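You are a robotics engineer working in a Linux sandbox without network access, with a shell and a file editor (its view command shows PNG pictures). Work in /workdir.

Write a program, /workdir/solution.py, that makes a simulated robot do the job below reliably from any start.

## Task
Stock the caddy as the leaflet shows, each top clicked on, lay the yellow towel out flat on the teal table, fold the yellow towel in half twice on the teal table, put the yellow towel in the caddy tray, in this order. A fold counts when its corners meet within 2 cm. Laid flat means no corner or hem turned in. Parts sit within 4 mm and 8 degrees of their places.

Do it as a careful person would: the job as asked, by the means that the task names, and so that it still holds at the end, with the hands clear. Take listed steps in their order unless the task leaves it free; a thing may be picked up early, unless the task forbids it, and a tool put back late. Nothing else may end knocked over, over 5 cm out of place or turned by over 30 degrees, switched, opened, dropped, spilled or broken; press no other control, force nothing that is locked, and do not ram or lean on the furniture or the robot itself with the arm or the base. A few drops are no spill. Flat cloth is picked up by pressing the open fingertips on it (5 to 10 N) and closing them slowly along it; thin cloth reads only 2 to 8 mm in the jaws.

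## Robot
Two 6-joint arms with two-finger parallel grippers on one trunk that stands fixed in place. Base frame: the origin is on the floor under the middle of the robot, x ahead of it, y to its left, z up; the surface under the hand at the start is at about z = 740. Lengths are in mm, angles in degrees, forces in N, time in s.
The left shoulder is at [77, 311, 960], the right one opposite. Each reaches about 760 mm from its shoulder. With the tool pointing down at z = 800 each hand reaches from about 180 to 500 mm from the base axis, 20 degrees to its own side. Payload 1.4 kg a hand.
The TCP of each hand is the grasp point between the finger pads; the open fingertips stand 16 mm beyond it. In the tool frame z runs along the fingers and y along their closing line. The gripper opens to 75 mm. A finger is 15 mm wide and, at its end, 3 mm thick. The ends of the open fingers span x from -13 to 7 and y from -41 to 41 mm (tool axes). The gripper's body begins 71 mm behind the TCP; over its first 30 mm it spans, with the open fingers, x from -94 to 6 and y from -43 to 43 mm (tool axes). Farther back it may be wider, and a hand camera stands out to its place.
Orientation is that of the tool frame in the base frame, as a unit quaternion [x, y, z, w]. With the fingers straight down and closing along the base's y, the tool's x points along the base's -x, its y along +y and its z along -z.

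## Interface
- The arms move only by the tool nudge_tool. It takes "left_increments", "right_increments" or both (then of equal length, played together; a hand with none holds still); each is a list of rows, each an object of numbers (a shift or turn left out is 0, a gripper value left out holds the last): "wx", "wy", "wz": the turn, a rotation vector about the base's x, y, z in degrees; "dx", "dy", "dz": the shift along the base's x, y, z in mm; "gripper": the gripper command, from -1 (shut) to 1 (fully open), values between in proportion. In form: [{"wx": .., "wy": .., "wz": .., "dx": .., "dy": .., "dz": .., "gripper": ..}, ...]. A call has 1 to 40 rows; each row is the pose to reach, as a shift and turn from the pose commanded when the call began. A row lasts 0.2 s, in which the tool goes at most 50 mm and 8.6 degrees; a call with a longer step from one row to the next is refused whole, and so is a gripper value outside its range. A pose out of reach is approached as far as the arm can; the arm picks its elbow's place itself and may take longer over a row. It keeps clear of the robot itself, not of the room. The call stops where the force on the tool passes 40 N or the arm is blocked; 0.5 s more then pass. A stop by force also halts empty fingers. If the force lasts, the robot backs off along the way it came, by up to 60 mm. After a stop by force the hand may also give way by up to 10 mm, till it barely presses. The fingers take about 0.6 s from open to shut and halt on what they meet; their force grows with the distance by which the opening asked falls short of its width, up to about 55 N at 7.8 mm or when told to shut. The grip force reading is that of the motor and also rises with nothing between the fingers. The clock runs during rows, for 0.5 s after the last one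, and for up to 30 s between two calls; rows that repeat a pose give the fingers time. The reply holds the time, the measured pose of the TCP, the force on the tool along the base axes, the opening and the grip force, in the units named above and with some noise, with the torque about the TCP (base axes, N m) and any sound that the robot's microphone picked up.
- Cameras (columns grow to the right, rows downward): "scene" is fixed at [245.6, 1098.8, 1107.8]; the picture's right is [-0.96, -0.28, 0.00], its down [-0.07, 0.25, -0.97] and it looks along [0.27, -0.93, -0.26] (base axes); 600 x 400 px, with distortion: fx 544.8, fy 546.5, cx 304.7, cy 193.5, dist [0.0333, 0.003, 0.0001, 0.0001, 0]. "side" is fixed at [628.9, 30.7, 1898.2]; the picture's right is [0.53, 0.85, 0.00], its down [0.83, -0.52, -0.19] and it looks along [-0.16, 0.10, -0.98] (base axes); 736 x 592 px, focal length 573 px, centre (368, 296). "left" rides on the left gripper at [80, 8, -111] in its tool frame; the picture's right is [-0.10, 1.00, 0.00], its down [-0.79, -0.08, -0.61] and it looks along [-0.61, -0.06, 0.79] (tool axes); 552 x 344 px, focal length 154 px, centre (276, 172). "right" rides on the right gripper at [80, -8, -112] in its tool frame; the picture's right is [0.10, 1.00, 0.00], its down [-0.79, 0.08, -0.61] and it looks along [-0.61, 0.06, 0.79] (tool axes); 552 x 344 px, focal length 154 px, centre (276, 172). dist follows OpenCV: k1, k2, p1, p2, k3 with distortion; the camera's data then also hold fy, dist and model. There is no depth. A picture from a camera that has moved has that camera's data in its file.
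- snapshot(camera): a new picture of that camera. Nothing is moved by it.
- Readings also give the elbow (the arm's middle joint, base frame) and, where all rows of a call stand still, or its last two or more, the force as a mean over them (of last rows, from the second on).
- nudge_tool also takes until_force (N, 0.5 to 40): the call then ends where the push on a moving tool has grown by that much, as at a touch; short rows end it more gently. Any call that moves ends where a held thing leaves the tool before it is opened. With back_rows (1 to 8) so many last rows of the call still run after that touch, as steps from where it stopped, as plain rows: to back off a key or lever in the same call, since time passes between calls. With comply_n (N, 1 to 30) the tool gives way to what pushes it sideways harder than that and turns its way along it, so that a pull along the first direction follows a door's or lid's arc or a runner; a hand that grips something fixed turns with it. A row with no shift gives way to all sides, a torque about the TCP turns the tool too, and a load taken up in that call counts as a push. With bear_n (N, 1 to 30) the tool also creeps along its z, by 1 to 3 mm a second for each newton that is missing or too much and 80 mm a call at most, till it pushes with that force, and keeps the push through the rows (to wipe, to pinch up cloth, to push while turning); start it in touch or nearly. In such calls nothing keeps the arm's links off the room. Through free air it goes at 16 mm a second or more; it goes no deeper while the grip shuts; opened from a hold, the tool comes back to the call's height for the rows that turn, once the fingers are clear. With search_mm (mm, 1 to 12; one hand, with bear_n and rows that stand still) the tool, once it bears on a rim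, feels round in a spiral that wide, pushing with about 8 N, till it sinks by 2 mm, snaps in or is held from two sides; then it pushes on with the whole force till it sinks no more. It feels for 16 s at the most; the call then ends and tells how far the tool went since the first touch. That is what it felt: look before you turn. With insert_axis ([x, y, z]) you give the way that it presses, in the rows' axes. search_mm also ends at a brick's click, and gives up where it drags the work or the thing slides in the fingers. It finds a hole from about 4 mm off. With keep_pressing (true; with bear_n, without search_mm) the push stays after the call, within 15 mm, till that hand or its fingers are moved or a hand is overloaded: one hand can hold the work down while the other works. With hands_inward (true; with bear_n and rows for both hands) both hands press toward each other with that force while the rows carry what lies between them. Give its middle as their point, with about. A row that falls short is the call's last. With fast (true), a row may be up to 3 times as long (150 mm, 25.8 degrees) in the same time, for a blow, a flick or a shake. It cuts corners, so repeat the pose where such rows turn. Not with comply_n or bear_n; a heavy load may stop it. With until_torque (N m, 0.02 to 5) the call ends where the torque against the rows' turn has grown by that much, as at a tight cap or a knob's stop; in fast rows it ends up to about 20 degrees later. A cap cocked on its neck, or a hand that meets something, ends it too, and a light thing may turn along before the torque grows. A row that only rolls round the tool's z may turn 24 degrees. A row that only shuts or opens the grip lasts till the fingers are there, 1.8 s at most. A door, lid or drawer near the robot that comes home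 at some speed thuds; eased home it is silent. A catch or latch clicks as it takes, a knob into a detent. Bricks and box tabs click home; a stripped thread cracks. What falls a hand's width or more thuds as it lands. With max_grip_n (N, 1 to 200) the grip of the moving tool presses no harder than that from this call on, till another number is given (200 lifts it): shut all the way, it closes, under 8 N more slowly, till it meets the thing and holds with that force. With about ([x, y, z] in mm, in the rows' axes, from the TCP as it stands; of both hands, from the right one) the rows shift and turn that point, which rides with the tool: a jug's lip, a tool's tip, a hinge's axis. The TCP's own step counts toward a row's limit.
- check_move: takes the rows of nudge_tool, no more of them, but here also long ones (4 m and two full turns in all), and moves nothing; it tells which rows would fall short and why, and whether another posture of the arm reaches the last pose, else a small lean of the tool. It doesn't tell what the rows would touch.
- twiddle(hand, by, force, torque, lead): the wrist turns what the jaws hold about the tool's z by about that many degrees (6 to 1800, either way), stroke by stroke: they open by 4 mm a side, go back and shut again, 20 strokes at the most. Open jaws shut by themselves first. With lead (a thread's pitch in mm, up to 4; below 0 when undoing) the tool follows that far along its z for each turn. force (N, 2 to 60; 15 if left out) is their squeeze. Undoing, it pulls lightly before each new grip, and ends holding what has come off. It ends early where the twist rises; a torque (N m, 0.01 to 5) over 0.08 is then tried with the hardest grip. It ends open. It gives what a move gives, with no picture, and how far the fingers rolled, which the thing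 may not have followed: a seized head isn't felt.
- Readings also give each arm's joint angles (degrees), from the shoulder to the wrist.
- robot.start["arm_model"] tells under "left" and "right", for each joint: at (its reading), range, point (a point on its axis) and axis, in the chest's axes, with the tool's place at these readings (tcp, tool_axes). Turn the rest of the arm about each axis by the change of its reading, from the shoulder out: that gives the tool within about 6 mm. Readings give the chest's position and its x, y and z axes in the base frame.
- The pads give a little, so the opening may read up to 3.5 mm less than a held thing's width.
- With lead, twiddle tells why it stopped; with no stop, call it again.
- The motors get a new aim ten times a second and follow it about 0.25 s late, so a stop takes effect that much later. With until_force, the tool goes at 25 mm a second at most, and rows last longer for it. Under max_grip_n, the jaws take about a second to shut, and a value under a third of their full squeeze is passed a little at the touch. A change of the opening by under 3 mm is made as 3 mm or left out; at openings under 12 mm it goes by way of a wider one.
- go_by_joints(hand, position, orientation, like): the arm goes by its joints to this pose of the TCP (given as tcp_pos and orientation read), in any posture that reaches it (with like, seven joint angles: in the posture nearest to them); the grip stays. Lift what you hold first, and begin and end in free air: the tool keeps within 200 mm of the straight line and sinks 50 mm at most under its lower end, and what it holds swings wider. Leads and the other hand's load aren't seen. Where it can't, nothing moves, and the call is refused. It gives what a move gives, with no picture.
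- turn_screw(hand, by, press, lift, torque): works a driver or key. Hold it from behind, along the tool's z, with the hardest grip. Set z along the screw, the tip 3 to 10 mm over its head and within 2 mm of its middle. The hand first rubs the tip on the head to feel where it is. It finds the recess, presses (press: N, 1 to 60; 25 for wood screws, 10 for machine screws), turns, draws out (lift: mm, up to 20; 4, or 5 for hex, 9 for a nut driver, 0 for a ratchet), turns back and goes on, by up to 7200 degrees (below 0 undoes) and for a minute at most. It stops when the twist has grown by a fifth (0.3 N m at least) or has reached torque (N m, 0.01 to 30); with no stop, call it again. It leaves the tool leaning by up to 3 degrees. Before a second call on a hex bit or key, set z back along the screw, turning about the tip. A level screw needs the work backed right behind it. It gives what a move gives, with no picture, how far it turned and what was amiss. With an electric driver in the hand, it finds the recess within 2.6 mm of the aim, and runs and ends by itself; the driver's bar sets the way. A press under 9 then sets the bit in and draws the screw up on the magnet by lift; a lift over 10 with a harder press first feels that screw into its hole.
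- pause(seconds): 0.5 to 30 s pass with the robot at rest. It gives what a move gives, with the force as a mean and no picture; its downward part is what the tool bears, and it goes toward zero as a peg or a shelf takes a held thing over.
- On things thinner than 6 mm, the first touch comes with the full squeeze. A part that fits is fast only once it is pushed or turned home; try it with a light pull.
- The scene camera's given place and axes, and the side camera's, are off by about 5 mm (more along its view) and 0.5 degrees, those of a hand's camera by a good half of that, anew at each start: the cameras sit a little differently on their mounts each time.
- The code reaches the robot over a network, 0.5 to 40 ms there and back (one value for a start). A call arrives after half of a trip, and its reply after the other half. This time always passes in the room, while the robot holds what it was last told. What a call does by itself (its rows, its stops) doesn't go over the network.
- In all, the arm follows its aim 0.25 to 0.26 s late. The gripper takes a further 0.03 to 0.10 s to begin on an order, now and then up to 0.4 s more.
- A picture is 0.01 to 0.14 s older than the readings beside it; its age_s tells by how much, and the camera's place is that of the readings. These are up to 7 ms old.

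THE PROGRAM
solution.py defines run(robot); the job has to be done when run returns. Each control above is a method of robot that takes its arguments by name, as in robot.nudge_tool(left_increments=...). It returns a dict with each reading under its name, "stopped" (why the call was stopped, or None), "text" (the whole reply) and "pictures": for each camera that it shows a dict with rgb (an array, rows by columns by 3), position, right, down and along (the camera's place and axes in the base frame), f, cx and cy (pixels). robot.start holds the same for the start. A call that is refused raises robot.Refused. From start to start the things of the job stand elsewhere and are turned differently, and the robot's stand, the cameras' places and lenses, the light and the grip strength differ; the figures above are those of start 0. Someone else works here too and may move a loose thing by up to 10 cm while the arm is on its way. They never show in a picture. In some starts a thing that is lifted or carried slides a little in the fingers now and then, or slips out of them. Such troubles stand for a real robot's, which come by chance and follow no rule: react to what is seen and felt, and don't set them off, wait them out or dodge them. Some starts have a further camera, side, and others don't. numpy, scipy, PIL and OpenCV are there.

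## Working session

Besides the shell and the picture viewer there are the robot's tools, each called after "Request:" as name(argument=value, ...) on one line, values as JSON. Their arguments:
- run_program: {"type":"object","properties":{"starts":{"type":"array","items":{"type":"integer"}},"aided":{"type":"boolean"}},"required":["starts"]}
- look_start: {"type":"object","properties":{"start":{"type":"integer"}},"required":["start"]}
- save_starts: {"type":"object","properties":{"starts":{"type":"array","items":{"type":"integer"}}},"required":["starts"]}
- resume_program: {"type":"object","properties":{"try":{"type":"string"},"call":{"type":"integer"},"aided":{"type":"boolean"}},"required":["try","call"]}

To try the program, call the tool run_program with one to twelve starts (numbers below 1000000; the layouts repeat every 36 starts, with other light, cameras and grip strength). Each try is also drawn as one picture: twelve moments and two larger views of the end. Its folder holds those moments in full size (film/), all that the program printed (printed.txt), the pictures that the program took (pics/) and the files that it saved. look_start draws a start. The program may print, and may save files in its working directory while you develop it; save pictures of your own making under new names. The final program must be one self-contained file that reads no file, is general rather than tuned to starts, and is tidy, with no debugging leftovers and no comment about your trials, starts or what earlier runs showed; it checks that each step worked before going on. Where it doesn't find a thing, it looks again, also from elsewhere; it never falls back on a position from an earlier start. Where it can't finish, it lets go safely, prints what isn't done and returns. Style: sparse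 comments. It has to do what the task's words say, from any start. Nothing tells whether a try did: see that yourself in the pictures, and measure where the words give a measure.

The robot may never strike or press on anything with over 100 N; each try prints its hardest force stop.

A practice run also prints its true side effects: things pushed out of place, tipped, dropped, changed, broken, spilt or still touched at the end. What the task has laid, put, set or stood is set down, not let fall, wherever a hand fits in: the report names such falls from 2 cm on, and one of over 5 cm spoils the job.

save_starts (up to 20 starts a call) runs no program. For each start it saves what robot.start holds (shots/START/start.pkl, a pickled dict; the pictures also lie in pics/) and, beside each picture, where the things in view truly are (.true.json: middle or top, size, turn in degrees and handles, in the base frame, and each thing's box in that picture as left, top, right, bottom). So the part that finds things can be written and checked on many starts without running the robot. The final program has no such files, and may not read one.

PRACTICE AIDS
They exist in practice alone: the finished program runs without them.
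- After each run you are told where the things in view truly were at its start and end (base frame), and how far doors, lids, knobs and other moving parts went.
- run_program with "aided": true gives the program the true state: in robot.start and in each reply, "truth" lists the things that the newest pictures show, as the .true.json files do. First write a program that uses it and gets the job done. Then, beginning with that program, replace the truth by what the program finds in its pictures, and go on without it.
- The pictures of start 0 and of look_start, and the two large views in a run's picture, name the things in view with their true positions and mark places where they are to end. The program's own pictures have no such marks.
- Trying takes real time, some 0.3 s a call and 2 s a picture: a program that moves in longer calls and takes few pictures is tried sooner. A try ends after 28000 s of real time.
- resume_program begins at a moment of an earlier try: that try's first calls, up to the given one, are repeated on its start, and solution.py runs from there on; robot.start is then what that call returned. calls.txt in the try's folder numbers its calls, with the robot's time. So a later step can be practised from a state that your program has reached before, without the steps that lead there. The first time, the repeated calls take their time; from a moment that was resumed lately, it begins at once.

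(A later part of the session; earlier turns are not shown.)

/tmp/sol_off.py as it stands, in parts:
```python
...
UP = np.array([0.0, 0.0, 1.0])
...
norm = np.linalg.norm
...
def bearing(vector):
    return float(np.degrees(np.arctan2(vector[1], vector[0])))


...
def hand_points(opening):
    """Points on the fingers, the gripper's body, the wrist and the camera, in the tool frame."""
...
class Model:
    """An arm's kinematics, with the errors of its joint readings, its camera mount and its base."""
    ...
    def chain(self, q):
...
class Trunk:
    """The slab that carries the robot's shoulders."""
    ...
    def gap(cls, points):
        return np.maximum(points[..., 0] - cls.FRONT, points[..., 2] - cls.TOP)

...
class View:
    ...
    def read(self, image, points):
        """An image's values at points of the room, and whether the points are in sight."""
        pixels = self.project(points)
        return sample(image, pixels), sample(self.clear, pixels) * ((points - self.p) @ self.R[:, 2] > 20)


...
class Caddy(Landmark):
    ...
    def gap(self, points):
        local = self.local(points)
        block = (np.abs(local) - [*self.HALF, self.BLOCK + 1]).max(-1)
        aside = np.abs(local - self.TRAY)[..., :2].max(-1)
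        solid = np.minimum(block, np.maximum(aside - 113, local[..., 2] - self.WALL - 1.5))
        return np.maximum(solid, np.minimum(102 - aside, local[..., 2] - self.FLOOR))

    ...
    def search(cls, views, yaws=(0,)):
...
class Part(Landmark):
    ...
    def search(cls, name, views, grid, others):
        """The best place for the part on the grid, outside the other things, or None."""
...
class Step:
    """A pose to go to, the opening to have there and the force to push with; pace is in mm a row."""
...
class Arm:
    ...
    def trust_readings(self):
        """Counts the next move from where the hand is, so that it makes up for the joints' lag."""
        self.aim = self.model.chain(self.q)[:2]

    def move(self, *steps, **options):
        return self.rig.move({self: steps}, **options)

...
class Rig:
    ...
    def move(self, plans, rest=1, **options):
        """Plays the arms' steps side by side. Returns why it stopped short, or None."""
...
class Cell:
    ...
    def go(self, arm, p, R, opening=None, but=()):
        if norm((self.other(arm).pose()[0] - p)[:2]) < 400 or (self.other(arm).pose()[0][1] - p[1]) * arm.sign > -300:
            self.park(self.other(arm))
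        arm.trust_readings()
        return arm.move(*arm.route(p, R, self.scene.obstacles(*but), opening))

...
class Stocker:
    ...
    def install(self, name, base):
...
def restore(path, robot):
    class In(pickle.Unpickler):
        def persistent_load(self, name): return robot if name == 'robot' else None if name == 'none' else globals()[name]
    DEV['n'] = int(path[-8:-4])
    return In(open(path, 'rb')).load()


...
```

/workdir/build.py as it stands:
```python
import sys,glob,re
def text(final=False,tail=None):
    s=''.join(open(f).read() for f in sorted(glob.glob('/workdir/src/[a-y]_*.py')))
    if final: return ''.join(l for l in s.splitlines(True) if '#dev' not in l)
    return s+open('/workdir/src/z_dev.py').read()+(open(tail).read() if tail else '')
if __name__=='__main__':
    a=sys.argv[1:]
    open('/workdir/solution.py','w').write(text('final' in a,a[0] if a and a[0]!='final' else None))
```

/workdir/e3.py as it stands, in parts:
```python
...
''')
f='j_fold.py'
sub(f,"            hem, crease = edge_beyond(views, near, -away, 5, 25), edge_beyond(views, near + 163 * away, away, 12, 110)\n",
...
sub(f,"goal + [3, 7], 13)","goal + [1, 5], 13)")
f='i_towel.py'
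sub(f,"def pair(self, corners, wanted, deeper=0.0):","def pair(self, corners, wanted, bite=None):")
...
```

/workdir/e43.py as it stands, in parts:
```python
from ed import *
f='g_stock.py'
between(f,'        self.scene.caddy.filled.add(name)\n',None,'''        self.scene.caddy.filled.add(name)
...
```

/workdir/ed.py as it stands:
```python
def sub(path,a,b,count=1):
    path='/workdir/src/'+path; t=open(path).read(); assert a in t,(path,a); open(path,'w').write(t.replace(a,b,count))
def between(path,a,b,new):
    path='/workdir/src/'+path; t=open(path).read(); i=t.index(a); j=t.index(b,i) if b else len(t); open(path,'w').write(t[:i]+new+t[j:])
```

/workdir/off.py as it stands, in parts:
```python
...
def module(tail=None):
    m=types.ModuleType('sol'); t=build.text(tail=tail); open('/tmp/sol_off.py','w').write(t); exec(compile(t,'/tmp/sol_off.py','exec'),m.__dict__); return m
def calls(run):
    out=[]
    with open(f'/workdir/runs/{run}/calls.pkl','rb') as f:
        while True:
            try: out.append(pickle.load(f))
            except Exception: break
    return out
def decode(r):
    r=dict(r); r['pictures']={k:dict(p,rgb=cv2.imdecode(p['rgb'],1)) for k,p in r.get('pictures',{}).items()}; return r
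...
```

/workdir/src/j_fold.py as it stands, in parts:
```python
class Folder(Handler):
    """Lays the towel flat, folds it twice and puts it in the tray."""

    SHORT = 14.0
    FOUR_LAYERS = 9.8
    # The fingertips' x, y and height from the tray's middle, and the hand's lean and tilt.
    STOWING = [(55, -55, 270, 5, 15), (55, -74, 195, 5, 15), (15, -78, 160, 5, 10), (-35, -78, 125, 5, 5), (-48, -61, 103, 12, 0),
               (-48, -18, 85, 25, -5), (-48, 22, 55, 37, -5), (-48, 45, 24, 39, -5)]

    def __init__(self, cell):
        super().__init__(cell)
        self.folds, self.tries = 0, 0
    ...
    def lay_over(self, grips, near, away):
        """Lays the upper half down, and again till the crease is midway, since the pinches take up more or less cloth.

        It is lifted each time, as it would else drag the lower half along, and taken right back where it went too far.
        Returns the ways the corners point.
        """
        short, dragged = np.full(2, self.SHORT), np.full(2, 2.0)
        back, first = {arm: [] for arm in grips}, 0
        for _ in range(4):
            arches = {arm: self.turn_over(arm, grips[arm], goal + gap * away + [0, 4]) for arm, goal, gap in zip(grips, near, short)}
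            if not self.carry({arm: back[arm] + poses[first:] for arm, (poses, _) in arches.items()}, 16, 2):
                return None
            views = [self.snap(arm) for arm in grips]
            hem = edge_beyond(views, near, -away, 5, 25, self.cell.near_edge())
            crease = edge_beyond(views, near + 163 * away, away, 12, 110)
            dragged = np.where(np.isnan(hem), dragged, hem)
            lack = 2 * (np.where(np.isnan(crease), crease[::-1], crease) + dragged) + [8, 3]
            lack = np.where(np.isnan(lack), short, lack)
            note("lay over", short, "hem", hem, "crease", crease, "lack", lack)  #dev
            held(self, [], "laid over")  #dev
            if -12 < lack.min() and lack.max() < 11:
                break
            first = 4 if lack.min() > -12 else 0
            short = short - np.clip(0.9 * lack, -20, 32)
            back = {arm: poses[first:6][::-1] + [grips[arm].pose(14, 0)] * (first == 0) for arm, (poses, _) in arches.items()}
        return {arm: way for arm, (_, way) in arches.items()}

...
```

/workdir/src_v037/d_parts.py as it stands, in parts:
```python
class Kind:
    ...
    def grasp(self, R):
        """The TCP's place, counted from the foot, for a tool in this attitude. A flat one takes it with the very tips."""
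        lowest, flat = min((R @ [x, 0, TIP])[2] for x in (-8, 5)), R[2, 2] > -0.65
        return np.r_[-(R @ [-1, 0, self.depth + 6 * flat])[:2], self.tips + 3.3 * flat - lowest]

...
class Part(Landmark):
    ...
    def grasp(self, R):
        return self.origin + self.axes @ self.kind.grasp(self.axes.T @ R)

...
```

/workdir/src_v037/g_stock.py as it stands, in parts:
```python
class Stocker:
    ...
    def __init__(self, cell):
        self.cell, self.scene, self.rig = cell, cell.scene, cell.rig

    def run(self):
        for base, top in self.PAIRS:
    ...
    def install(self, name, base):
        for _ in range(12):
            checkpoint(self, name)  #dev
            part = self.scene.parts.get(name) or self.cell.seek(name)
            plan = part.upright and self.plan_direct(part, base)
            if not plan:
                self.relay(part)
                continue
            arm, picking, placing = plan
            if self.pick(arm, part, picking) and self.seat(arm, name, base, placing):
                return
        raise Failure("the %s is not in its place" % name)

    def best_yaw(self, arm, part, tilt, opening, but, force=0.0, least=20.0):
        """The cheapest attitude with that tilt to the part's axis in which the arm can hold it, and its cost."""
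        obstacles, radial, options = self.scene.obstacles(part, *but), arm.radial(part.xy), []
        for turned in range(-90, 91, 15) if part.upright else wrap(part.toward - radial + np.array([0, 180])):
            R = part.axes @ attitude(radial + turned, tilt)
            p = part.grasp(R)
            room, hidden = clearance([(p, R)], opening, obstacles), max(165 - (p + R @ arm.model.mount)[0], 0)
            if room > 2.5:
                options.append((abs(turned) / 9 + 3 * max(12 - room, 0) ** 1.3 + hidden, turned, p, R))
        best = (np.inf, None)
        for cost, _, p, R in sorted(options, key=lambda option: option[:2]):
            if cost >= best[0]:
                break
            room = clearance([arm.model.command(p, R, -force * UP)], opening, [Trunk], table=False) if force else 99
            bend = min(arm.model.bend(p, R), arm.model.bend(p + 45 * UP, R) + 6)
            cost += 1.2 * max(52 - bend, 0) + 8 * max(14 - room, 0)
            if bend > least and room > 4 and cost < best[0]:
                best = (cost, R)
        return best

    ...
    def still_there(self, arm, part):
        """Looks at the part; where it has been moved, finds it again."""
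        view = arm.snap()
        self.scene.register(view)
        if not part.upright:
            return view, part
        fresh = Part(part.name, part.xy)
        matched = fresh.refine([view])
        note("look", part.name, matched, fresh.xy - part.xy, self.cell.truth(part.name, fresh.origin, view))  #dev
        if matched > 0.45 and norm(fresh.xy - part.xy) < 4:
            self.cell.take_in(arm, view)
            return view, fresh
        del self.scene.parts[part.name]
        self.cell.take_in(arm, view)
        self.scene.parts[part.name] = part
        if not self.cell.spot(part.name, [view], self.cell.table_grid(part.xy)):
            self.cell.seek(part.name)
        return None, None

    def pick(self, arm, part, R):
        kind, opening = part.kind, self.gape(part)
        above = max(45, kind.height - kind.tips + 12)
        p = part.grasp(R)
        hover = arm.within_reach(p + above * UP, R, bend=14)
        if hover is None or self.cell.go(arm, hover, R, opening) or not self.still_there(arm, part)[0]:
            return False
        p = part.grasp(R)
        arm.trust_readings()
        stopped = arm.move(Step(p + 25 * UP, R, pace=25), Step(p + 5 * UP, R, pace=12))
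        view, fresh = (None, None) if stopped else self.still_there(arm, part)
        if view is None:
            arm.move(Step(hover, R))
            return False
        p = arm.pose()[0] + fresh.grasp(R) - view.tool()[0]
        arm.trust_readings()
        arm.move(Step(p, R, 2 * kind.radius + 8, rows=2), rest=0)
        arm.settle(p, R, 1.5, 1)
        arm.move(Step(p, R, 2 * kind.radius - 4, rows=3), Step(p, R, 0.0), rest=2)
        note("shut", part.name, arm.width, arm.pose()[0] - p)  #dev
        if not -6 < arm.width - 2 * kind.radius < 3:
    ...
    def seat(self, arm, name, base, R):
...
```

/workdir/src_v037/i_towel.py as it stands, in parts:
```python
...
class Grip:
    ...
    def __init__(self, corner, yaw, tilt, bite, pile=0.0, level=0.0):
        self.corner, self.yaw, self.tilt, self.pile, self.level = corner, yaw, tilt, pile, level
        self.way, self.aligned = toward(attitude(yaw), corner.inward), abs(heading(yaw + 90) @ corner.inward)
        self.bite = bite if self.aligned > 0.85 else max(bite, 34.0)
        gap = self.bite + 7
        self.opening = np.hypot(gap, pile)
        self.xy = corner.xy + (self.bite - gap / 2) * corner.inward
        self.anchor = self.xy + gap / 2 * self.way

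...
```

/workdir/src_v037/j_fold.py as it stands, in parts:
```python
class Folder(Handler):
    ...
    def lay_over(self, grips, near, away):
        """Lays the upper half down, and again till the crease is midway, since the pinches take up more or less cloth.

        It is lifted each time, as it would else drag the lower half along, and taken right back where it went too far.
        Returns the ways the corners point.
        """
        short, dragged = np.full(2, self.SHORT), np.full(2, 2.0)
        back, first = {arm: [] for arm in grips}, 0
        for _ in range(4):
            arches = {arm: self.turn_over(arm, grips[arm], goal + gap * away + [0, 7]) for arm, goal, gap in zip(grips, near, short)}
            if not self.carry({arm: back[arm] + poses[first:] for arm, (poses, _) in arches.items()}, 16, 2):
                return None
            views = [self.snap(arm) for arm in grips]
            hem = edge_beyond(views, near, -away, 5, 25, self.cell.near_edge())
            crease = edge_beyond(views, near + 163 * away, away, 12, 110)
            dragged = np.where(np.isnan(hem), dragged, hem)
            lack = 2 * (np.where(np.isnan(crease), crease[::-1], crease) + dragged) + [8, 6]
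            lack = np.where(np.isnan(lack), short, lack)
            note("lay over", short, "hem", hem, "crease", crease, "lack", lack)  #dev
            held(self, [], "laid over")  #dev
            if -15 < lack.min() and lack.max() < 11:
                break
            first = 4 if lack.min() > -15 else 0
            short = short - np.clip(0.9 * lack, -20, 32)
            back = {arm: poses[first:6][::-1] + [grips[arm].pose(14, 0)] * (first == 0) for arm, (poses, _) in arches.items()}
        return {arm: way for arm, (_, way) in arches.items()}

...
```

```bash
cd /workdir; python3 - <<'E'
from ed import *
sub('j_fold.py',"goal + gap * away + [0, 4]","goal + gap * away + [0, 7]")
sub('j_fold.py',"SHORT = 14.0","SHORT = 17.0")
sub('j_fold.py',"if -12 < lack.min() and lack.max() < 11:","if -7 < lack.min() and lack.max() < 12:")
sub('j_fold.py',"first = 4 if lack.min() > -12 else 0","first = 4 if lack.min() > -7 else 0")
sub('i_towel.py',"gap = self.bite + 7\n","gap = self.bite + 7 + pile / 4\n")
sub('g_stock.py',"""        self.cell, self.scene, self.rig = cell, cell.scene, cell.rig
""","""        self.cell, self.scene, self.rig = cell, cell.scene, cell.rig
        self.missed = []
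""")
sub('g_stock.py',"""            if room > 2.5:
                options.append((abs(turned) / 9 + 3 * max(12 - room, 0) ** 1.3 + hidden, turned, p, R))""",
"""            misses = sum(hand is arm and norm(at - p) < 30 and norm(frame - R) < 0.15 for hand, at, frame in self.missed)
            if room > 2.5:
                options.append((abs(turned) / 9 + 3 * max(12 - room, 0) ** 1.3 + hidden + 60 * misses, turned, p, R))""")
sub('g_stock.py',"""            if self.pick(arm, part, picking) and self.seat(arm, name, base, placing):""","""            if self.pick(arm, part, picking) and self.seat(arm, name, base, placing):""")
sub('g_stock.py',"""        if hover is None or self.cell.go(arm, hover, R, opening) or not self.still_there(arm, part)[0]:
            return False
        p = part.grasp(R)
        arm.trust_readings()
""","""        self.missed.append((arm, p, R))
        if hover is None or self.cell.go(arm, hover, R, opening) or not self.still_there(arm, part)[0]:
            return False
        arm.trust_readings()
""")
sub('g_stock.py',"""        del self.scene.parts[part.name]
        arm.move(Step(p + 15 * UP, R, pace=10), rest=0)""","""        del self.scene.parts[part.name], self.missed[-1]
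        arm.move(Step(p + 15 * UP, R, pace=10), rest=0)""")
E
grep -n "def grasp" -A12 src/d_parts.py; grep -n "def adjust" -A45 src/c_scene.py
```

```text
18:    def grasp(self, R):
19-        """The TCP's place, counted from the foot, for a tool in this attitude. A flat one takes it with the very tips."""
20-        lowest, flat = min((R @ [x, 0, TIP])[2] for x in (-8, 5)), R[2, 2] > -0.65
21-        return np.r_[-(R @ [-1, 0, self.depth + 6 * flat])[:2], self.tips + 3.3 * flat - lowest]
22-
23-    def shown(self, views, middles, axes, caddy):
24-        """For parts with these middles and axes: how much of them the views show in the right shade, and in all."""
25-        first = unit(np.cross(axes, [0.01, 0, 1]))
26-        frames = np.stack([first, np.cross(axes, first), axes], axis=1)
27-        points, hits, total = middles[:, None] + self.skin @ frames, 0.0, 1e-6
28-        for view in views:
29-            (values, seen), rays = view.read(blur(np.dstack([view.shade(self.side[0]), view.shade(self.top[0])]), 1), points), view.p - points
30-            area = seen * np.maximum((rays * (self.normals @ frames)).sum(2), 0) / norm(rays, axis=2) ** 3 * (caddy.gap(points) > 0)
--
95:    def grasp(self, R):
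96-        return self.origin + self.axes @ self.kind.grasp(self.axes.T @ R)
97-
98-    def outline(self, view):
99-        outline = silhouette(view, self.kind, self.origin, self.axes)
100-        shown = outline[0][:, 2] > TABLE + Caddy.BLOCK + 1 if self.foot and self.axes[2, 2] > 0.1 else slice(None)
101-        return [column[shown] for column in outline]
102-
103-    def match(self, view, span):
104-        points, normals, trust = self.outline(view)
105-        near = np.clip((480 - norm(self.origin - view.p)) / 300, 0, 0.6)
106-        return match_outline(view, points, normals, trust * near * self.upright, span)
107-
227:    def adjust(self, rounds=2):
228-        landmarks = list({id(mark[0]): mark[0] for view in self.views for mark in view.marks}.values())
229-        blocks = ([(m, "errors", m.MEAN, np.diag(m.SPREAD ** -2.0)) for m in self.models]
230-                  + [(m, "pose", m.first, np.diag(m.SPREAD ** -2.0)) for m in landmarks]
231-                  + [(v, "play", np.zeros(6), np.linalg.inv(v.slack)) for v in self.views])
232-        ends = np.cumsum([len(block[2]) for block in blocks])
233-        columns = {block[0]: np.arange(end - len(block[2]), end) for block, end in zip(blocks, ends)}
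234-        for _ in range(rounds):
235-            H, g = np.zeros((ends[-1], ends[-1])), np.zeros(ends[-1])
236-
237-            def include(where, J, weight, miss):
238-                H[np.ix_(where, where)] += J.T @ (J * weight[:, None])
239-                g[where] += J.T @ (weight * miss)
240-
241-            for owner, name, mean, firmness in blocks:
242-                H[np.ix_(columns[owner], columns[owner])] += firmness
243-                g[columns[owner]] += firmness @ (getattr(owner, name) - mean)
244-            for model in self.models:
245-                if model.fingers is not None:
246-                    shift, axes = model.eye()
247-                    J = axes.T @ np.c_[-np.eye(3), np.cross(np.eye(3), shift).T]
248-                    include(columns[model][6:12], J, np.array([4.0, 4.0, 1.0]), -shift @ axes - model.fingers)
249-            for view in self.views:
250-                for landmark, local, normals, found, trust in view.marks:
251-                    points = landmark.world(local)
252-                    miss, weight, gradient, J = equations(view, points, normals, found, trust)
253-                    include(np.r_[columns[view.model], columns[landmark], columns[view]],
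254-                            np.c_[J @ view.slope, landmark.slope(points, gradient), J], weight, miss)
255-            scale = np.diag(H) ** -0.5
256-            covariance = scale[:, None] * np.linalg.inv(H * np.outer(scale, scale)) * scale
257-            step = covariance @ g
258-            for owner, name, _, _ in blocks:
259-                setattr(owner, name, getattr(owner, name) - step[columns[owner]])
260-            for view in self.views:
261-                view.place()
262-        self.columns, self.covariance = columns, covariance
263-
264-    def find_table(self, views):
265-        """The near and the side edges of the teal top."""
266-        grid = Grid((40, -1100), (1000, 1100), 3)
267-        teal, seen = grid.average(views, lambda view: view.teal, 0, 0.02)
268-
269-        def rise(axis, sign, part):
270-            inner, outer = np.roll(teal, -4 * sign, axis), np.roll(seen - teal, 4 * sign, axis)
271-            score = blur((inner * outer * part).sum(1 - axis)[:, None], 1.5)[12:-12, 0]
272-            return grid.low[axis] + grid.step * (12 + np.argmax(score)), score.max() * grid.step
```

```bash
cd /workdir; python3 - <<'E'
from ed import *
sub('g_stock.py',"self.missed = []","self.blocked = []")
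sub('g_stock.py',"misses = sum(hand is arm and norm(at - p) < 30 and norm(frame - R) < 0.15 for hand, at, frame in self.missed)","blocks = sum(hand is arm and norm(at - p) < 30 and norm(frame - R) < 0.15 for hand, at, frame in self.blocked)")
sub('g_stock.py',"60 * misses","60 * blocks")
sub('g_stock.py',"del self.scene.parts[part.name], self.missed[-1]","del self.scene.parts[part.name]")
between('g_stock.py',"        self.missed.append((arm, p, R))\n","        if view is None:\n","""        if hover is None or self.cell.go(arm, hover, R, opening):
            self.blocked.append((arm, p, R))
            return False
        if not self.still_there(arm, part)[0]:
            return False
        p = part.grasp(R)
        arm.trust_readings()
        stopped = arm.move(Step(p + 25 * UP, R, pace=25), Step(p + 5 * UP, R, pace=12))
        if stopped:
            self.blocked.append((arm, p, R))
        view, fresh = (None, None) if stopped else self.still_there(arm, part)
""")
E
sed -n '/def pick/,/def keeps/p' src/g_stock.py; cat tail_s.py; cat ed.py; grep -n "^ *10[0-9] " runs/038_start303/calls.txt | cut -c1-100
```

```text
    def pick(self, arm, part, R):
        kind, opening = part.kind, self.gape(part)
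        above = max(45, kind.height - kind.tips + 12)
        p = part.grasp(R)
        hover = arm.within_reach(p + above * UP, R, bend=14)
        if hover is None or self.cell.go(arm, hover, R, opening):
            self.blocked.append((arm, p, R))
            return False
        if not self.still_there(arm, part)[0]:
            return False
        p = part.grasp(R)
        arm.trust_readings()
        stopped = arm.move(Step(p + 25 * UP, R, pace=25), Step(p + 5 * UP, R, pace=12))
        if stopped:
            self.blocked.append((arm, p, R))
        view, fresh = (None, None) if stopped else self.still_there(arm, part)
        if view is None:
            arm.move(Step(hover, R))
            return False
        p = arm.pose()[0] + fresh.grasp(R) - view.tool()[0]
        arm.trust_readings()
        arm.move(Step(p, R, 2 * kind.radius + 8, rows=2), rest=0)
        arm.settle(p, R, 1.5, 1)
        arm.move(Step(p, R, 2 * kind.radius - 4, rows=3), Step(p, R, 0.0), rest=2)
        note("shut", part.name, arm.width, arm.pose()[0] - p)  #dev
        if not -6 < arm.width - 2 * kind.radius < 3:
            arm.move(Step(p, R, OPEN, rows=3), Step(hover, R, pace=25))
            return False
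        view = arm.snap()
        self.scene.register(view)
        if part.upright:
            fresh.refine([view])
        arm.held = Held(fresh, view)
        note("held", arm.held.origin, self.cell.truth(part.name, fresh.origin, view))  #dev
        del self.scene.parts[part.name]
        arm.move(Step(p + 15 * UP, R, pace=10), rest=0)
        return self.keeps(arm)

    def keeps(self, arm):


def revive(robot, table):
    start = int(os.getcwd().split('start')[1].split('_')[0])
    run, n = table[start]
    return restore('/workdir/runs/%s_start%d/state_%04d.pkl' % (run, start, n), robot), start


def rel(h, arm, tag, scene=False):
    keep(tag.replace(' ', ''), h.rig.call('snapshot', camera='scene' if scene else arm.side)['pictures']['scene' if scene else arm.side]['rgb'])
    c, t = _towel(h); tip = h.tip(arm) - [0, 0, TABLE]
    if 'order' not in DEV: DEV['order'] = np.argsort(c[:, 2])
    c = c[DEV['order']]
    note(tag, 'tip', tip.round(), 'w', arm.width, _flat(c - tip), 'spread', max(norm((a - b)[:2]) for a in c for b in c), 'top', t['top_z'] - TABLE)


P = dict(PARAMS)


def trial(robot):
    h, start = revive(robot, {11: ('027', 258), 10: ('027', 262), 7: ('027', 264), 8: ('027', 385)})
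    arm = h.left
    h.look(160); rel(h, arm, 'first')

    def spots(shape):
        corner = h.loose_corner(shape)
        along, hem = sorted(corner.edges, key=lambda edge: edge[1])
        inward = heading(bearing(along) + P['yaw'])
        anchor = corner.xy + P['a'] * hem + P['b'] * along
        rim = anchor - P['b'] / (inward @ along) * inward if P['yaw'] < 30 else anchor - P['b'] * 1.414 * inward
        return [Corner(rim, [heading(bearing(inward) + k) for k in (-89, 89)])], anchor

    (corner,), anchor = spots(h.shape)
    Grip.PRESS = P['press']
    grip = Grip(corner, bearing(corner.inward) + 90, P['tilt'], norm(anchor - corner.xy), P['pile'])
    centre = np.mean([c.xy for c in h.shape.box()], axis=0)
    far = 2 * centre - h.loose_corner(h.shape).xy
    note('bend', arm.model.bend(*grip.pose()), 'opening', grip.opening, 'anchor', grip.anchor, 'centre', centre)
    h.cell.park(h.right)
    grip = h.take({arm: grip}, lambda shape: spots(shape)[0])[arm]
    rel(h, arm, 'pinched')
    lean = np.degrees(np.arcsin(min(P['pile'] / 19, 0.7)))
    lift = [tip_pose(grip.anchor + shift, height, grip.attitude(l))
            for shift, height, l in (((8, -8), 70, lean), ((15, -5), 150, 32), ((15, 40), 230, 30))]
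    caddy, spin = h.scene.caddy, P['spin']
    spun = turn(np.radians(spin) * UP)
    end = caddy.world(Caddy.TRAY)[:2] + spun[:2, :2] @ (grip.anchor - centre)
    way, D = spun[:2, :2] @ unit(grip.anchor - far), norm(grip.anchor - far)
    R = lambda l, tilt: swung(attitude(grip.yaw + spin, tilt), spun[:2, :2] @ unit(grip.way), l)
    land = end - (D + P['short']) * way
    down = [tip_pose(land + x * way, z, R(P['hang'] + t * (P['last'] - P['hang']), P['tilt2'])) for x, z, t in
            [(0, D + 85, 0), (0, D + 18, 0)] + [((D + P['short']) * np.sin(a), max(8 + D * np.cos(a), 24), t) for a, t in zip(np.radians([17, 38, 56, 73, 90]), (.3, .6, .85, 1, 1))]]
    if P.get('path'):
        down = [tip_pose(caddy.world(Caddy.TRAY)[:2] + (x, y), z, R(l, tl)) for x, y, z, l, tl in P['path']]
    p, F = down[0]
    lift += [h.posture(arm, (x, y), 325, yaw) for x, y, yaw in line([*grip.anchor + [15, 70], grip.yaw], [*p[:2], bearing(F[:, 1]) - 90], 8)]
    note('bends', [int(arm.model.bend(*pose)) for pose in lift + down], h.room(down, 12))
    h.carry({arm: lift + [(p, F)]}, 20, 3)
    rel(h, arm, 'hang', True)
    h.carry({arm: down}, 14)
    rel(h, arm, 'laid')
    h.slip_off(arm, -spun[:2, :2] @ unit(grip.way), P['slope'])
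    rel(h, arm, 'released')
    h.on_caddy()
def sub(path,a,b,count=1):
    path='/workdir/src/'+path; t=open(path).read(); assert a in t,(path,a); open(path,'w').write(t.replace(a,b,count))
def between(path,a,b,new):
    path='/workdir/src/'+path; t=open(path).read(); i=t.index(a); j=t.index(b,i) if b else len(t); open(path,'w').write(t[:i]+new+t[j:])
100:100 145.6 s nudge_tool
101:101 145.7 s snapshot
102:102 150.4 s nudge_tool
103:103 154.2 s nudge_tool
104:104 154.2 s snapshot
105:105 158.8 s nudge_tool
106:106 164.1 s nudge_tool
107:107 164.8 s nudge_tool
108:108 165.6 s nudge_tool
109:109 166.3 s nudge_tool
```

```bash
cd /workdir; cat > tail_b.py <<'E'


def trial(robot):
    h = restore('/workdir/runs/038_start303/state_0104.pkl', robot)
    h.blocked = []
    h.install('grip', 'applicator')
E
python3 build.py tail_b.py
```

```text
(no output)
```

Request:
resume_program(try="038_start303", call=104, aided=true)

```text
start 303: the program ran to its end; ended at 250 s after 64 calls; force stops 0; side effects: none; picture: runs/039_start303/film.png
truly, at the start (base frame, mm): wax tin middle [472.0, -56.0, 760.0], turned 91.0 degrees; wax applicator middle [279.0, -165.0, 759.0], turned 37.0 degrees; polish bottle middle [356.0, -88.0, 789.0], turned 84.0 degrees; wax tin lid middle [443.0, -169.0, 746.0], turned 59.0 degrees; polish cap middle [534.0, -95.0, 750.0], turned 118.0 degrees; applicator grip middle [206.0, -72.0, 754.0], turned 10.0 degrees; yellow towel middle [350.0, -427.0, 763.0], its own corners [[351.0, -413.0, 743.0], [307.0, -553.0, 746.0], [431.0, -504.0, 765.0], [407.0, -286.0, 743.0]], 32% lying open; teal table top [491.0, -150.0, 740.0], turned -90.0 degrees; caddy tray top [320.0, 190.0, 748.0], turned -90.0 degrees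; waxing caddy middle [320.0, 155.0, 755.0], turned -90.0 degrees; leaflet middle [624.0, 262.0, 873.0], turned -92.0 degrees
truly, at the end (base frame, mm): wax tin middle [472.0, -56.0, 760.0], turned 91.0 degrees; wax applicator middle [320.0, 43.0, 767.0], turned 71.0 degrees; polish bottle middle [392.0, 43.0, 797.0], turned 99.0 degrees; wax tin lid middle [443.0, -169.0, 746.0], turned 59.0 degrees; polish cap middle [392.0, 43.0, 842.0], turned 176.0 degrees; applicator grip middle [181.0, -6.0, 754.0], turned 10.0 degrees; yellow towel middle [350.0, -427.0, 763.0], its own corners [[351.0, -413.0, 743.0], [307.0, -553.0, 746.0], [431.0, -504.0, 765.0], [407.0, -286.0, 743.0]], 32% lying open; teal table top [491.0, -150.0, 740.0], turned -90.0 degrees; caddy tray top [320.0, 190.0, 748.0], turned -90.0 degrees; waxing caddy middle [320.0, 155.0, 755.0], turned -90.0 degrees; leaflet middle [624.0, 262.0, 873.0], turned -92.0 degrees
  ~~~~~~~~~~~~~~~~~~~~~~~~~~~~^^^^^^^
  File "solution.py", line 2775, in trial
    h.install('grip', 'applicator')
    ~~~~~~~~~^^^^^^^^^^^^^^^^^^^^^^
  File "solution.py", line 1491, in install
    raise Failure("the %s is not in its place" % name)
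<run_path>.Failure: the grip is not in its place
```

```bash
cd /workdir; grep -v "short \[\"w 1 " runs/039_start303/notes.txt | cut -c1-220 | head -80; cat > t83.py <<'E'
from off import *
m=module()
c=calls('039_start303'); st=decode(calls('038_start303')[0][2]); mod={s:m.Model(st,s) for s in('left','right')}
import re
last=None
for i,(n,a,r) in enumerate(c):
    t=[t for t in r.get('truth',[]) if t['name']=='applicator grip']
    if t and t[0]['centre']!=last: last=t[0]['centre']; print(i+104,'grip',last)
    if n!='nudge_tool' or 'text' not in r: continue
    for s in mod:
        p,R=mod[s].chain(np.radians(r[s+'_joint angles'])[m.Model.JOINTS])[:2]
        H=m.hand_points(r[s+'_grip_width']); pts=p+H@R.T; g=m.Trunk.gap(pts); k=g.argmin()
        b=re.search(s+r" hand out of reach[^\n]*row (\d+)[^\n]*robot's body",r['text'])
        if b and 'row 1 ' not in r['text']: print(i+104,s,p.round(),'yaw %d'%(m.bearing(R[:,1])-90),'tilt %d'%np.degrees(np.arccos(-R[2,2])),'gap %.0f'%g[k],H[k],pts[k].round(),'w',r[s+'_grip_width'])
E
python3 t83.py
```

```text
[104 154s 307r] checkpoint grip
[104 154s 307r] direct grip []
[104 154s 308r] relay grip left [182.4 -22.1] [232. -80.] None 0.90 0.90
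[106 164s 323r] short ["w 23 (row 23: the arm would meet the robot's body; short by 21.0 mm and 3.0 degrees)"]
[110 167s 327r] stopped: None
[110 167s 327r] checkpoint grip
[110 167s 327r] direct grip []
[110 167s 328r] relay grip left [182.4 -22.1] [232. -80.] None 0.90 0.90
[110 167s 328r] route room 8.91 18
[111 170s 334r] short ["w 11 (row 11: the arm would meet the robot's body; short by 20.0 mm and 2.0 degrees)"]
[115 173s 339r] stopped: None
[115 173s 339r] checkpoint grip
[115 173s 339r] direct grip []
[115 173s 339r] relay grip left [182.4 -22.1] [232. -80.] None 0.84 0.84
[115 173s 340r] route room 9.71 18
[116 176s 343r] short ["w 8 (row 8: the arm would meet the robot's body; short by 19.0 mm and 3.0 degrees)"]
[120 179s 348r] stopped: None
[120 179s 348r] checkpoint grip
[120 179s 348r] direct grip []
[120 179s 348r] relay grip right [182.4 -22.1] [232. -80.] None 0.84 0.84
[122 189s 364r] short ["ow 23 (row 23: the arm would meet the robot's body; short by 10.0 mm and 1.0 degrees)"]
[123 189s 365r] short ["ow 1 (row 1: the arm would meet the robot's body; short by 28.0 mm and 2.0 degrees)"]
[124 190s 366r] short ["ow 1 (row 1: the arm would meet the robot's body; short by 28.0 mm and 2.0 degrees)"]
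[125 191s 368r] short ["ow 1 (row 1: the arm would meet the robot's body; short by 29.0 mm and 2.0 degrees)"]
[126 191s 369r] short ["ow 1 (row 1: the arm would meet the robot's body; short by 27.0 mm and 2.0 degrees)"]
[126 191s 369r] stopped: None
[126 191s 369r] checkpoint grip
[126 191s 369r] direct grip []
[126 191s 369r] relay grip right [182.4 -22.1] [232. -80.] None 0.90 0.90
[126 191s 369r] route room 9.11 18
[127 193s 372r] short ["ow 2 (row 2: the arm would meet the robot's body; short by 1.0 mm and 3.0 degrees)"]
[128 194s 373r] short ["ow 1 (row 1: the arm would meet the robot's body; short by 27.0 mm and 2.0 degrees)"]
[129 194s 375r] short ["ow 1 (row 1: the arm would meet the robot's body; short by 26.0 mm and 2.0 degrees)"]
[130 195s 377r] short ["ow 1 (row 1: the arm would meet the robot's body; short by 26.0 mm and 2.0 degrees)"]
[131 196s 378r] short ["ow 1 (row 1: the arm would meet the robot's body; short by 27.0 mm and 2.0 degrees)"]
[131 196s 378r] stopped: None
[131 196s 378r] checkpoint grip
[131 196s 378r] direct grip []
[131 196s 379r] relay grip right [182.4 -22.1] [232. -80.] None 0.77 0.77
[131 196s 379r] route room 9.21 18
[132 199s 384r] short ["ow 10 (row 10: the arm would meet the robot's body; short by 17.0 mm and 1.0 degrees)"]
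[133 200s 386r] short ["ow 1 (row 1: the arm would meet the robot's body; short by 29.0 mm and 2.0 degrees)"]
[134 200s 388r] short ["ow 1 (row 1: the arm would meet the robot's body; short by 29.0 mm and 2.0 degrees)"]
[135 201s 390r] short ["ow 1 (row 1: the arm would meet the robot's body; short by 29.0 mm and 2.0 degrees)"]
[136 202s 393r] short ["ow 1 (row 1: the arm would meet the robot's body; short by 29.0 mm and 2.0 degrees)"]
[136 202s 393r] stopped: None
[136 202s 393r] checkpoint grip
[136 202s 393r] direct grip []
[136 202s 393r] relay grip left [182.4 -22.1] [232. -80.] None 0.90 0.90
[138 212s 414r] short ["w 23 (row 23: the arm would meet the robot's body; short by 21.0 mm and 3.0 degrees)"]
[142 215s 419r] stopped: None
[142 215s 419r] checkpoint grip
[142 215s 419r] direct grip []
[142 215s 420r] relay grip left [182.4 -22.1] [232. -80.] None 0.90 0.90
[142 215s 420r] route room 8.91 18
[143 218s 425r] short ["w 11 (row 11: the arm would meet the robot's body; short by 16.0 mm and 2.0 degrees)"]
[147 221s 429r] stopped: None
[147 221s 429r] checkpoint grip
[147 221s 429r] direct grip []
[147 221s 430r] relay grip left [182.4 -22.1] [232. -80.] None 0.84 0.84
[147 221s 430r] route room 9.30 18
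[148 224s 434r] short ["w 8 (row 8: the arm would meet the robot's body; short by 20.0 mm and 3.0 degrees)"]
[152 227s 438r] stopped: None
[152 227s 438r] checkpoint grip
[152 227s 438r] direct grip []
[152 227s 438r] relay grip right [182.4 -22.1] [232. -80.] None 0.84 0.84
[154 237s 450r] short ["ow 23 (row 23: the arm would meet the robot's body; short by 10.0 mm and 1.0 degrees)"]
[155 237s 451r] short ["ow 1 (row 1: the arm would meet the robot's body; short by 30.0 mm and 2.0 degrees)"]
[156 238s 452r] short ["ow 1 (row 1: the arm would meet the robot's body; short by 29.0 mm and 2.0 degrees)"]
[157 239s 453r] short ["ow 1 (row 1: the arm would meet the robot's body; short by 29.0 mm and 2.0 degrees)"]
[158 240s 454r] short ["ow 1 (row 1: the arm would meet the robot's body; short by 29.0 mm and 2.0 degrees)"]
[158 240s 454r] stopped: None
[158 240s 454r] checkpoint grip
[158 240s 454r] direct grip []
[158 240s 455r] relay grip right [182.4 -22.1] [232. -80.] None 0.90 0.90
[158 240s 455r] route room 9.09 18
[159 242s 457r] short ["ow 4 (row 4: the arm would meet the robot's body; short by 24.0 mm and 0.0 degrees)"]
[160 242s 458r] short ["ow 1 (row 1: the arm would meet the robot's body; short by 29.0 mm and 0.0 degrees)"]
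[161 243s 459r] short ["ow 1 (row 1: the arm would meet the robot's body; short by 29.0 mm and 0.0 degrees)"]
[162 244s 460r] short ["ow 1 (row 1: the arm would meet the robot's body; short by 29.0 mm and 0.0 degrees)"]
104 grip [185.0, -14.0, 754.0]
105 grip [181.0, -6.0, 754.0]
106 left [181. -33. 877.] yaw -38 tilt 17 gap 3 [  5.  -28.5  16. ] [155. -50. 865.] w 51.0
111 left [182. -33. 873.] yaw -23 tilt 20 gap 8 [  5.  -28.5  16. ] [160. -56. 862.] w 51.0
116 left [182. -32. 869.] yaw -24 tilt 25 gap 8 [  5.  -28.5  16. ] [160. -55. 861.] w 51.0
122 right [189. -20. 870.] yaw -23 tilt 33 gap 14 [  5.  -28.4  16. ] [166. -40. 858.] w 50.7
127 right [187. -21. 868.] yaw -23 tilt 29 gap 13 [  5.  -28.4  16. ] [165. -42. 856.] w 50.7
132 right [188. -20. 872.] yaw -23 tilt 40 gap 12 [  5.  -28.4  16. ] [164. -39. 861.] w 50.7
138 left [183. -31. 874.] yaw -38 tilt 17 gap 5 [  5.  -28.5  16. ] [157. -48. 862.] w 51.0
143 left [184. -34. 872.] yaw -23 tilt 20 gap 11 [  5.  -28.5  16. ] [163. -57. 861.] w 51.0
148 left [182. -30. 871.] yaw -24 tilt 25 gap 7 [  5.  -28.5  16. ] [159. -53. 862.] w 51.0
154 right [187. -20. 873.] yaw -23 tilt 33 gap 12 [  5.  -28.4  16. ] [164. -40. 860.] w 50.7
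159 right [187. -20. 872.] yaw -23 tilt 26 gap 13 [  5.  -28.4  16. ] [165. -42. 860.] w 50.7
164 right [187. -20. 872.] yaw -24 tilt 40 gap 11 [  5.  -28.4  16. ] [163. -40. 862.] w 50.7
```

```bash
cd /workdir; cat > t84.py <<'E'
import re,glob,sys,numpy as np
np.set_printoptions(precision=0,suppress=True,linewidth=220)
def pts(l): return np.array([list(map(float,x)) for x in re.findall(r'\((-?\d+) (-?\d+) (-?\d+)\)',l)])
out=[]
for pat in sys.argv[1:]:
  for run in sorted(glob.glob('runs/'+pat)):
    L=open(run+'/notes.txt').read().splitlines(); last=None
    for i,l in enumerate(L):
        if 'fold plans' in l and 'True' in l:
            s=[x for x in L[:i] if '] shape' in x][-1]; f=[x for x in L[:i] if 'flat?' in x][-1]; c=pts(s)
            if len(c)<4: continue
            sides=np.linalg.norm((c-np.roll(c,1,0))[:,:2],axis=1)
            last=(float(re.search(r'open (\S+)',s)[1]),run[5:],s.split(']')[0],'top',re.search(r'top (\S+)',s)[1],sides,c[:,2],f.split('flat?')[1])
    if last: out.append(last)
out.sort(key=lambda o:(o[0],o[5].min()))
for o in out[:16]: print(*o)
print(len(out))
E
python3 t84.py '03[3-8]*'
```

```text
0.96 037_start256 [256 369s 1125r top 11.00 [327. 317. 305. 326.] [3. 6. 3. 3.]  [311.2 322.7 334.6 335.5] stray 9.44 area 0.96 [90.1 79.2 92.3 91.3]
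0.97 037_start283 [260 393s 1328r top 13.00 [317. 325. 328. 314.] [4. 7. 3. 6.]  [330.6 323.1 317.2 333.7] stray 6.22 area 0.96 [92.9 92.5 87.4 90. ]
0.99 034_start150 [237 326s 866r top 12.00 [328. 316. 323. 322.] [5. 3. 4. 4.]  [324.5 326.8 332.7 336.6] stray 6.33 area 0.98 [93.4 82.3 88.  85.1]
0.99 035_start243 [248 376s 842r top 11.00 [324. 327. 325. 317.] [5. 3. 6. 3.]  [329.8 324.3 326.4 332.1] stray 8.69 area 0.99 [96.2 98.5 93.  89.6]
0.99 034_start120 [398 651s 1343r top 10.00 [317. 328. 327. 320.] [ 7.  3. 10.  3.]  [332.9 323.9 318.  332.2] stray 8.87 area 0.98 [93.7 93.1 97.8 90.6]
0.99 034_start112 [469 719s 1908r top 11.00 [320. 324. 323. 319.] [9. 3. 6. 6.]  [327.6 321.6 332.7 331.1] stray 9.82 area 0.98 [92.  95.1 82.3 96.8]
0.99 038_start300 [227 344s 908r top 8.00 [319. 328. 326. 323.] [3. 3. 6. 5.]  [328.2 326.9 323.2 332.9] stray 6.24 area 0.98 [95.  96.9 84.5 91.6]
0.99 033_start85 [288 401s 1047r top 9.00 [327. 324. 321. 324.] [3. 3. 9. 3.]  [329.9 326.8 328.4 331.8] stray 6.53 area 0.99 [98.7 90.5 94.2 90.9]
0.99 037_start277 [226 313s 899r top 9.00 [322. 326. 328. 325.] [7. 6. 3. 3.]  [331.2 327.8 329.7 338.9] stray 4.34 area 1.00 [86.3 96.4 92.9 90.8]
1.0 035_start236 [210 292s 765r top 14.00 [327. 314. 323. 327.] [8. 3. 3. 3.]  [323.7 328.2 334.6 332.9] stray 7.72 area 0.99 [86.2 87.8 91.5 98.4]
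1.0 035_start234 [246 338s 864r top 10.00 [316. 322. 328. 324.] [ 9.  5.  5. 10.]  [329.3 322.7 329.5 336.9] stray 6.70 area 1.00 [90.4 95.1 98.8 94. ]
1.0 037_start275 [311 476s 1418r top 10.00 [323. 317. 326. 329.] [8. 8. 3. 3.]  [331.4 323.4 329.4 337.6] stray 6.18 area 0.99 [92.6 91.4 91.9 87.9]
1.0 034_start153 [231 333s 877r top 9.00 [327. 317. 323. 325.] [8. 9. 3. 6.]  [327.9 328.4 333.2 336.3] stray 5.86 area 0.99 [89.2 84.6 88.6 90.9]
1.0 033_start141 [280 425s 1071r top 11.00 [318. 323. 328. 325.] [10.  7.  3.  5.]  [330.3 323.  328.7 334.6] stray 5.21 area 0.99 [ 94.2  90.8 103.7  92.2]
1.0 033_start87 [434 699s 2014r top 12.00 [318. 325. 327. 325.] [11.  3.  3. 12.]  [329.2 319.9 336.6 331.8] stray 7.39 area 0.99 [94.7 96.9 92.4 94.1]
1.0 036_start262 [218 298s 817r top 10.00 [324. 330. 327. 318.] [ 3.  3. 10.  3.]  [332.6 324.9 334.1 336.1] stray 7.59 area 0.99 [87.8 93.5 87.4 91.1]
65
```

```bash
cd /workdir && ls && wc -l src/*.py && grep -n "0.955" -r src && grep -n "count > " -r src
```

```text
__pycache__
brief.py
build.py
cache
calib.pkl
common.py
crops.py
dev.py
dump.py
e1.py
e2.py
e3.py
e33.py
e34.py
e35.py
e40.py
e41.py
e42.py
e43.py
e44.py
ed.py
ff.py
fs.py
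geo.py
kin.py
last.sh
layout.txt
leaflets.pkl
mk.sh
mock.py
off.py
overs.pkl
pics
pics.py
plot.py
res.sh
rp.py
runs
rv.py
samples.py
sheet.py
sheet2.py
shots
solution.py
src
src_v008
src_v011
src_v013
src_v026
src_v027
src_v031
src_v032
src_v034
src_v035
src_v037
start0
surveys.py
t1.py
t10.py
t11.py
t12.py
t13.py
t14.py
t15.py
t16.py
t17.py
t18.py
t19.py
t2.py
t20.py
t21.py
t22.py
t23.py
t24.py
t25.py
t26.py
t27.py
t28.py
t29.py
t3.py
t30.py
t31.py
t32.py
t33.py
t34.py
t35.py
t36.py
t37.py
t38.py
t39.py
t4.py
t40.py
t41.py
t42.py
t43.py
t44.py
t45.py
t46.py
t47.py
t48.py
t49.py
t5.py
t50.py
t51.py
t52.py
t53.py
t54.py
t6.py
t60.py
t61.py
t62.py
t63.py
t64.py
t65.py
t66.py
t67.py
t68.py
t69.py
t7.py
t70.py
t71.py
t72.py
t73.py
t74.py
t75.py
t76.py
t77.py
t78.py
t79.py
t8.py
t80.py
t81.py
t82.py
t83.py
t84.py
t9.py
tail_b.py
tail_fold.py
tail_pinch.py
tail_regrip.py
tail_ring.py
tail_s.py
tail_stow.py
tail_survey.py
tail_t.py
tail_x.py
tv.py
v
views_0270.pkl
views_0281.pkl
views_0284.pkl
views_0298.pkl
views_0305.pkl
views_0318.pkl
views_0526.pkl
vis0.py
vs.py
   214 src/a_base.py
   242 src/b_view.py
   280 src/c_scene.py
   280 src/d_parts.py
   210 src/e_motion.py
   224 src/f_look.py
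   307 src/g_stock.py
   162 src/h_shape.py
   278 src/i_towel.py
   421 src/j_fold.py
    15 src/y_main.py
   136 src/z_dev.py
  2769 total
src/j_fold.py:62:        return np.abs(sides - 328).max() < 18 and stray < 12.5 and self.shape.area > 0.955 * Shape.SIDE ** 2
src/j_fold.py:20:            if count > 11: break  #dev
src/h_shape.py:56:        if count > 1:
```

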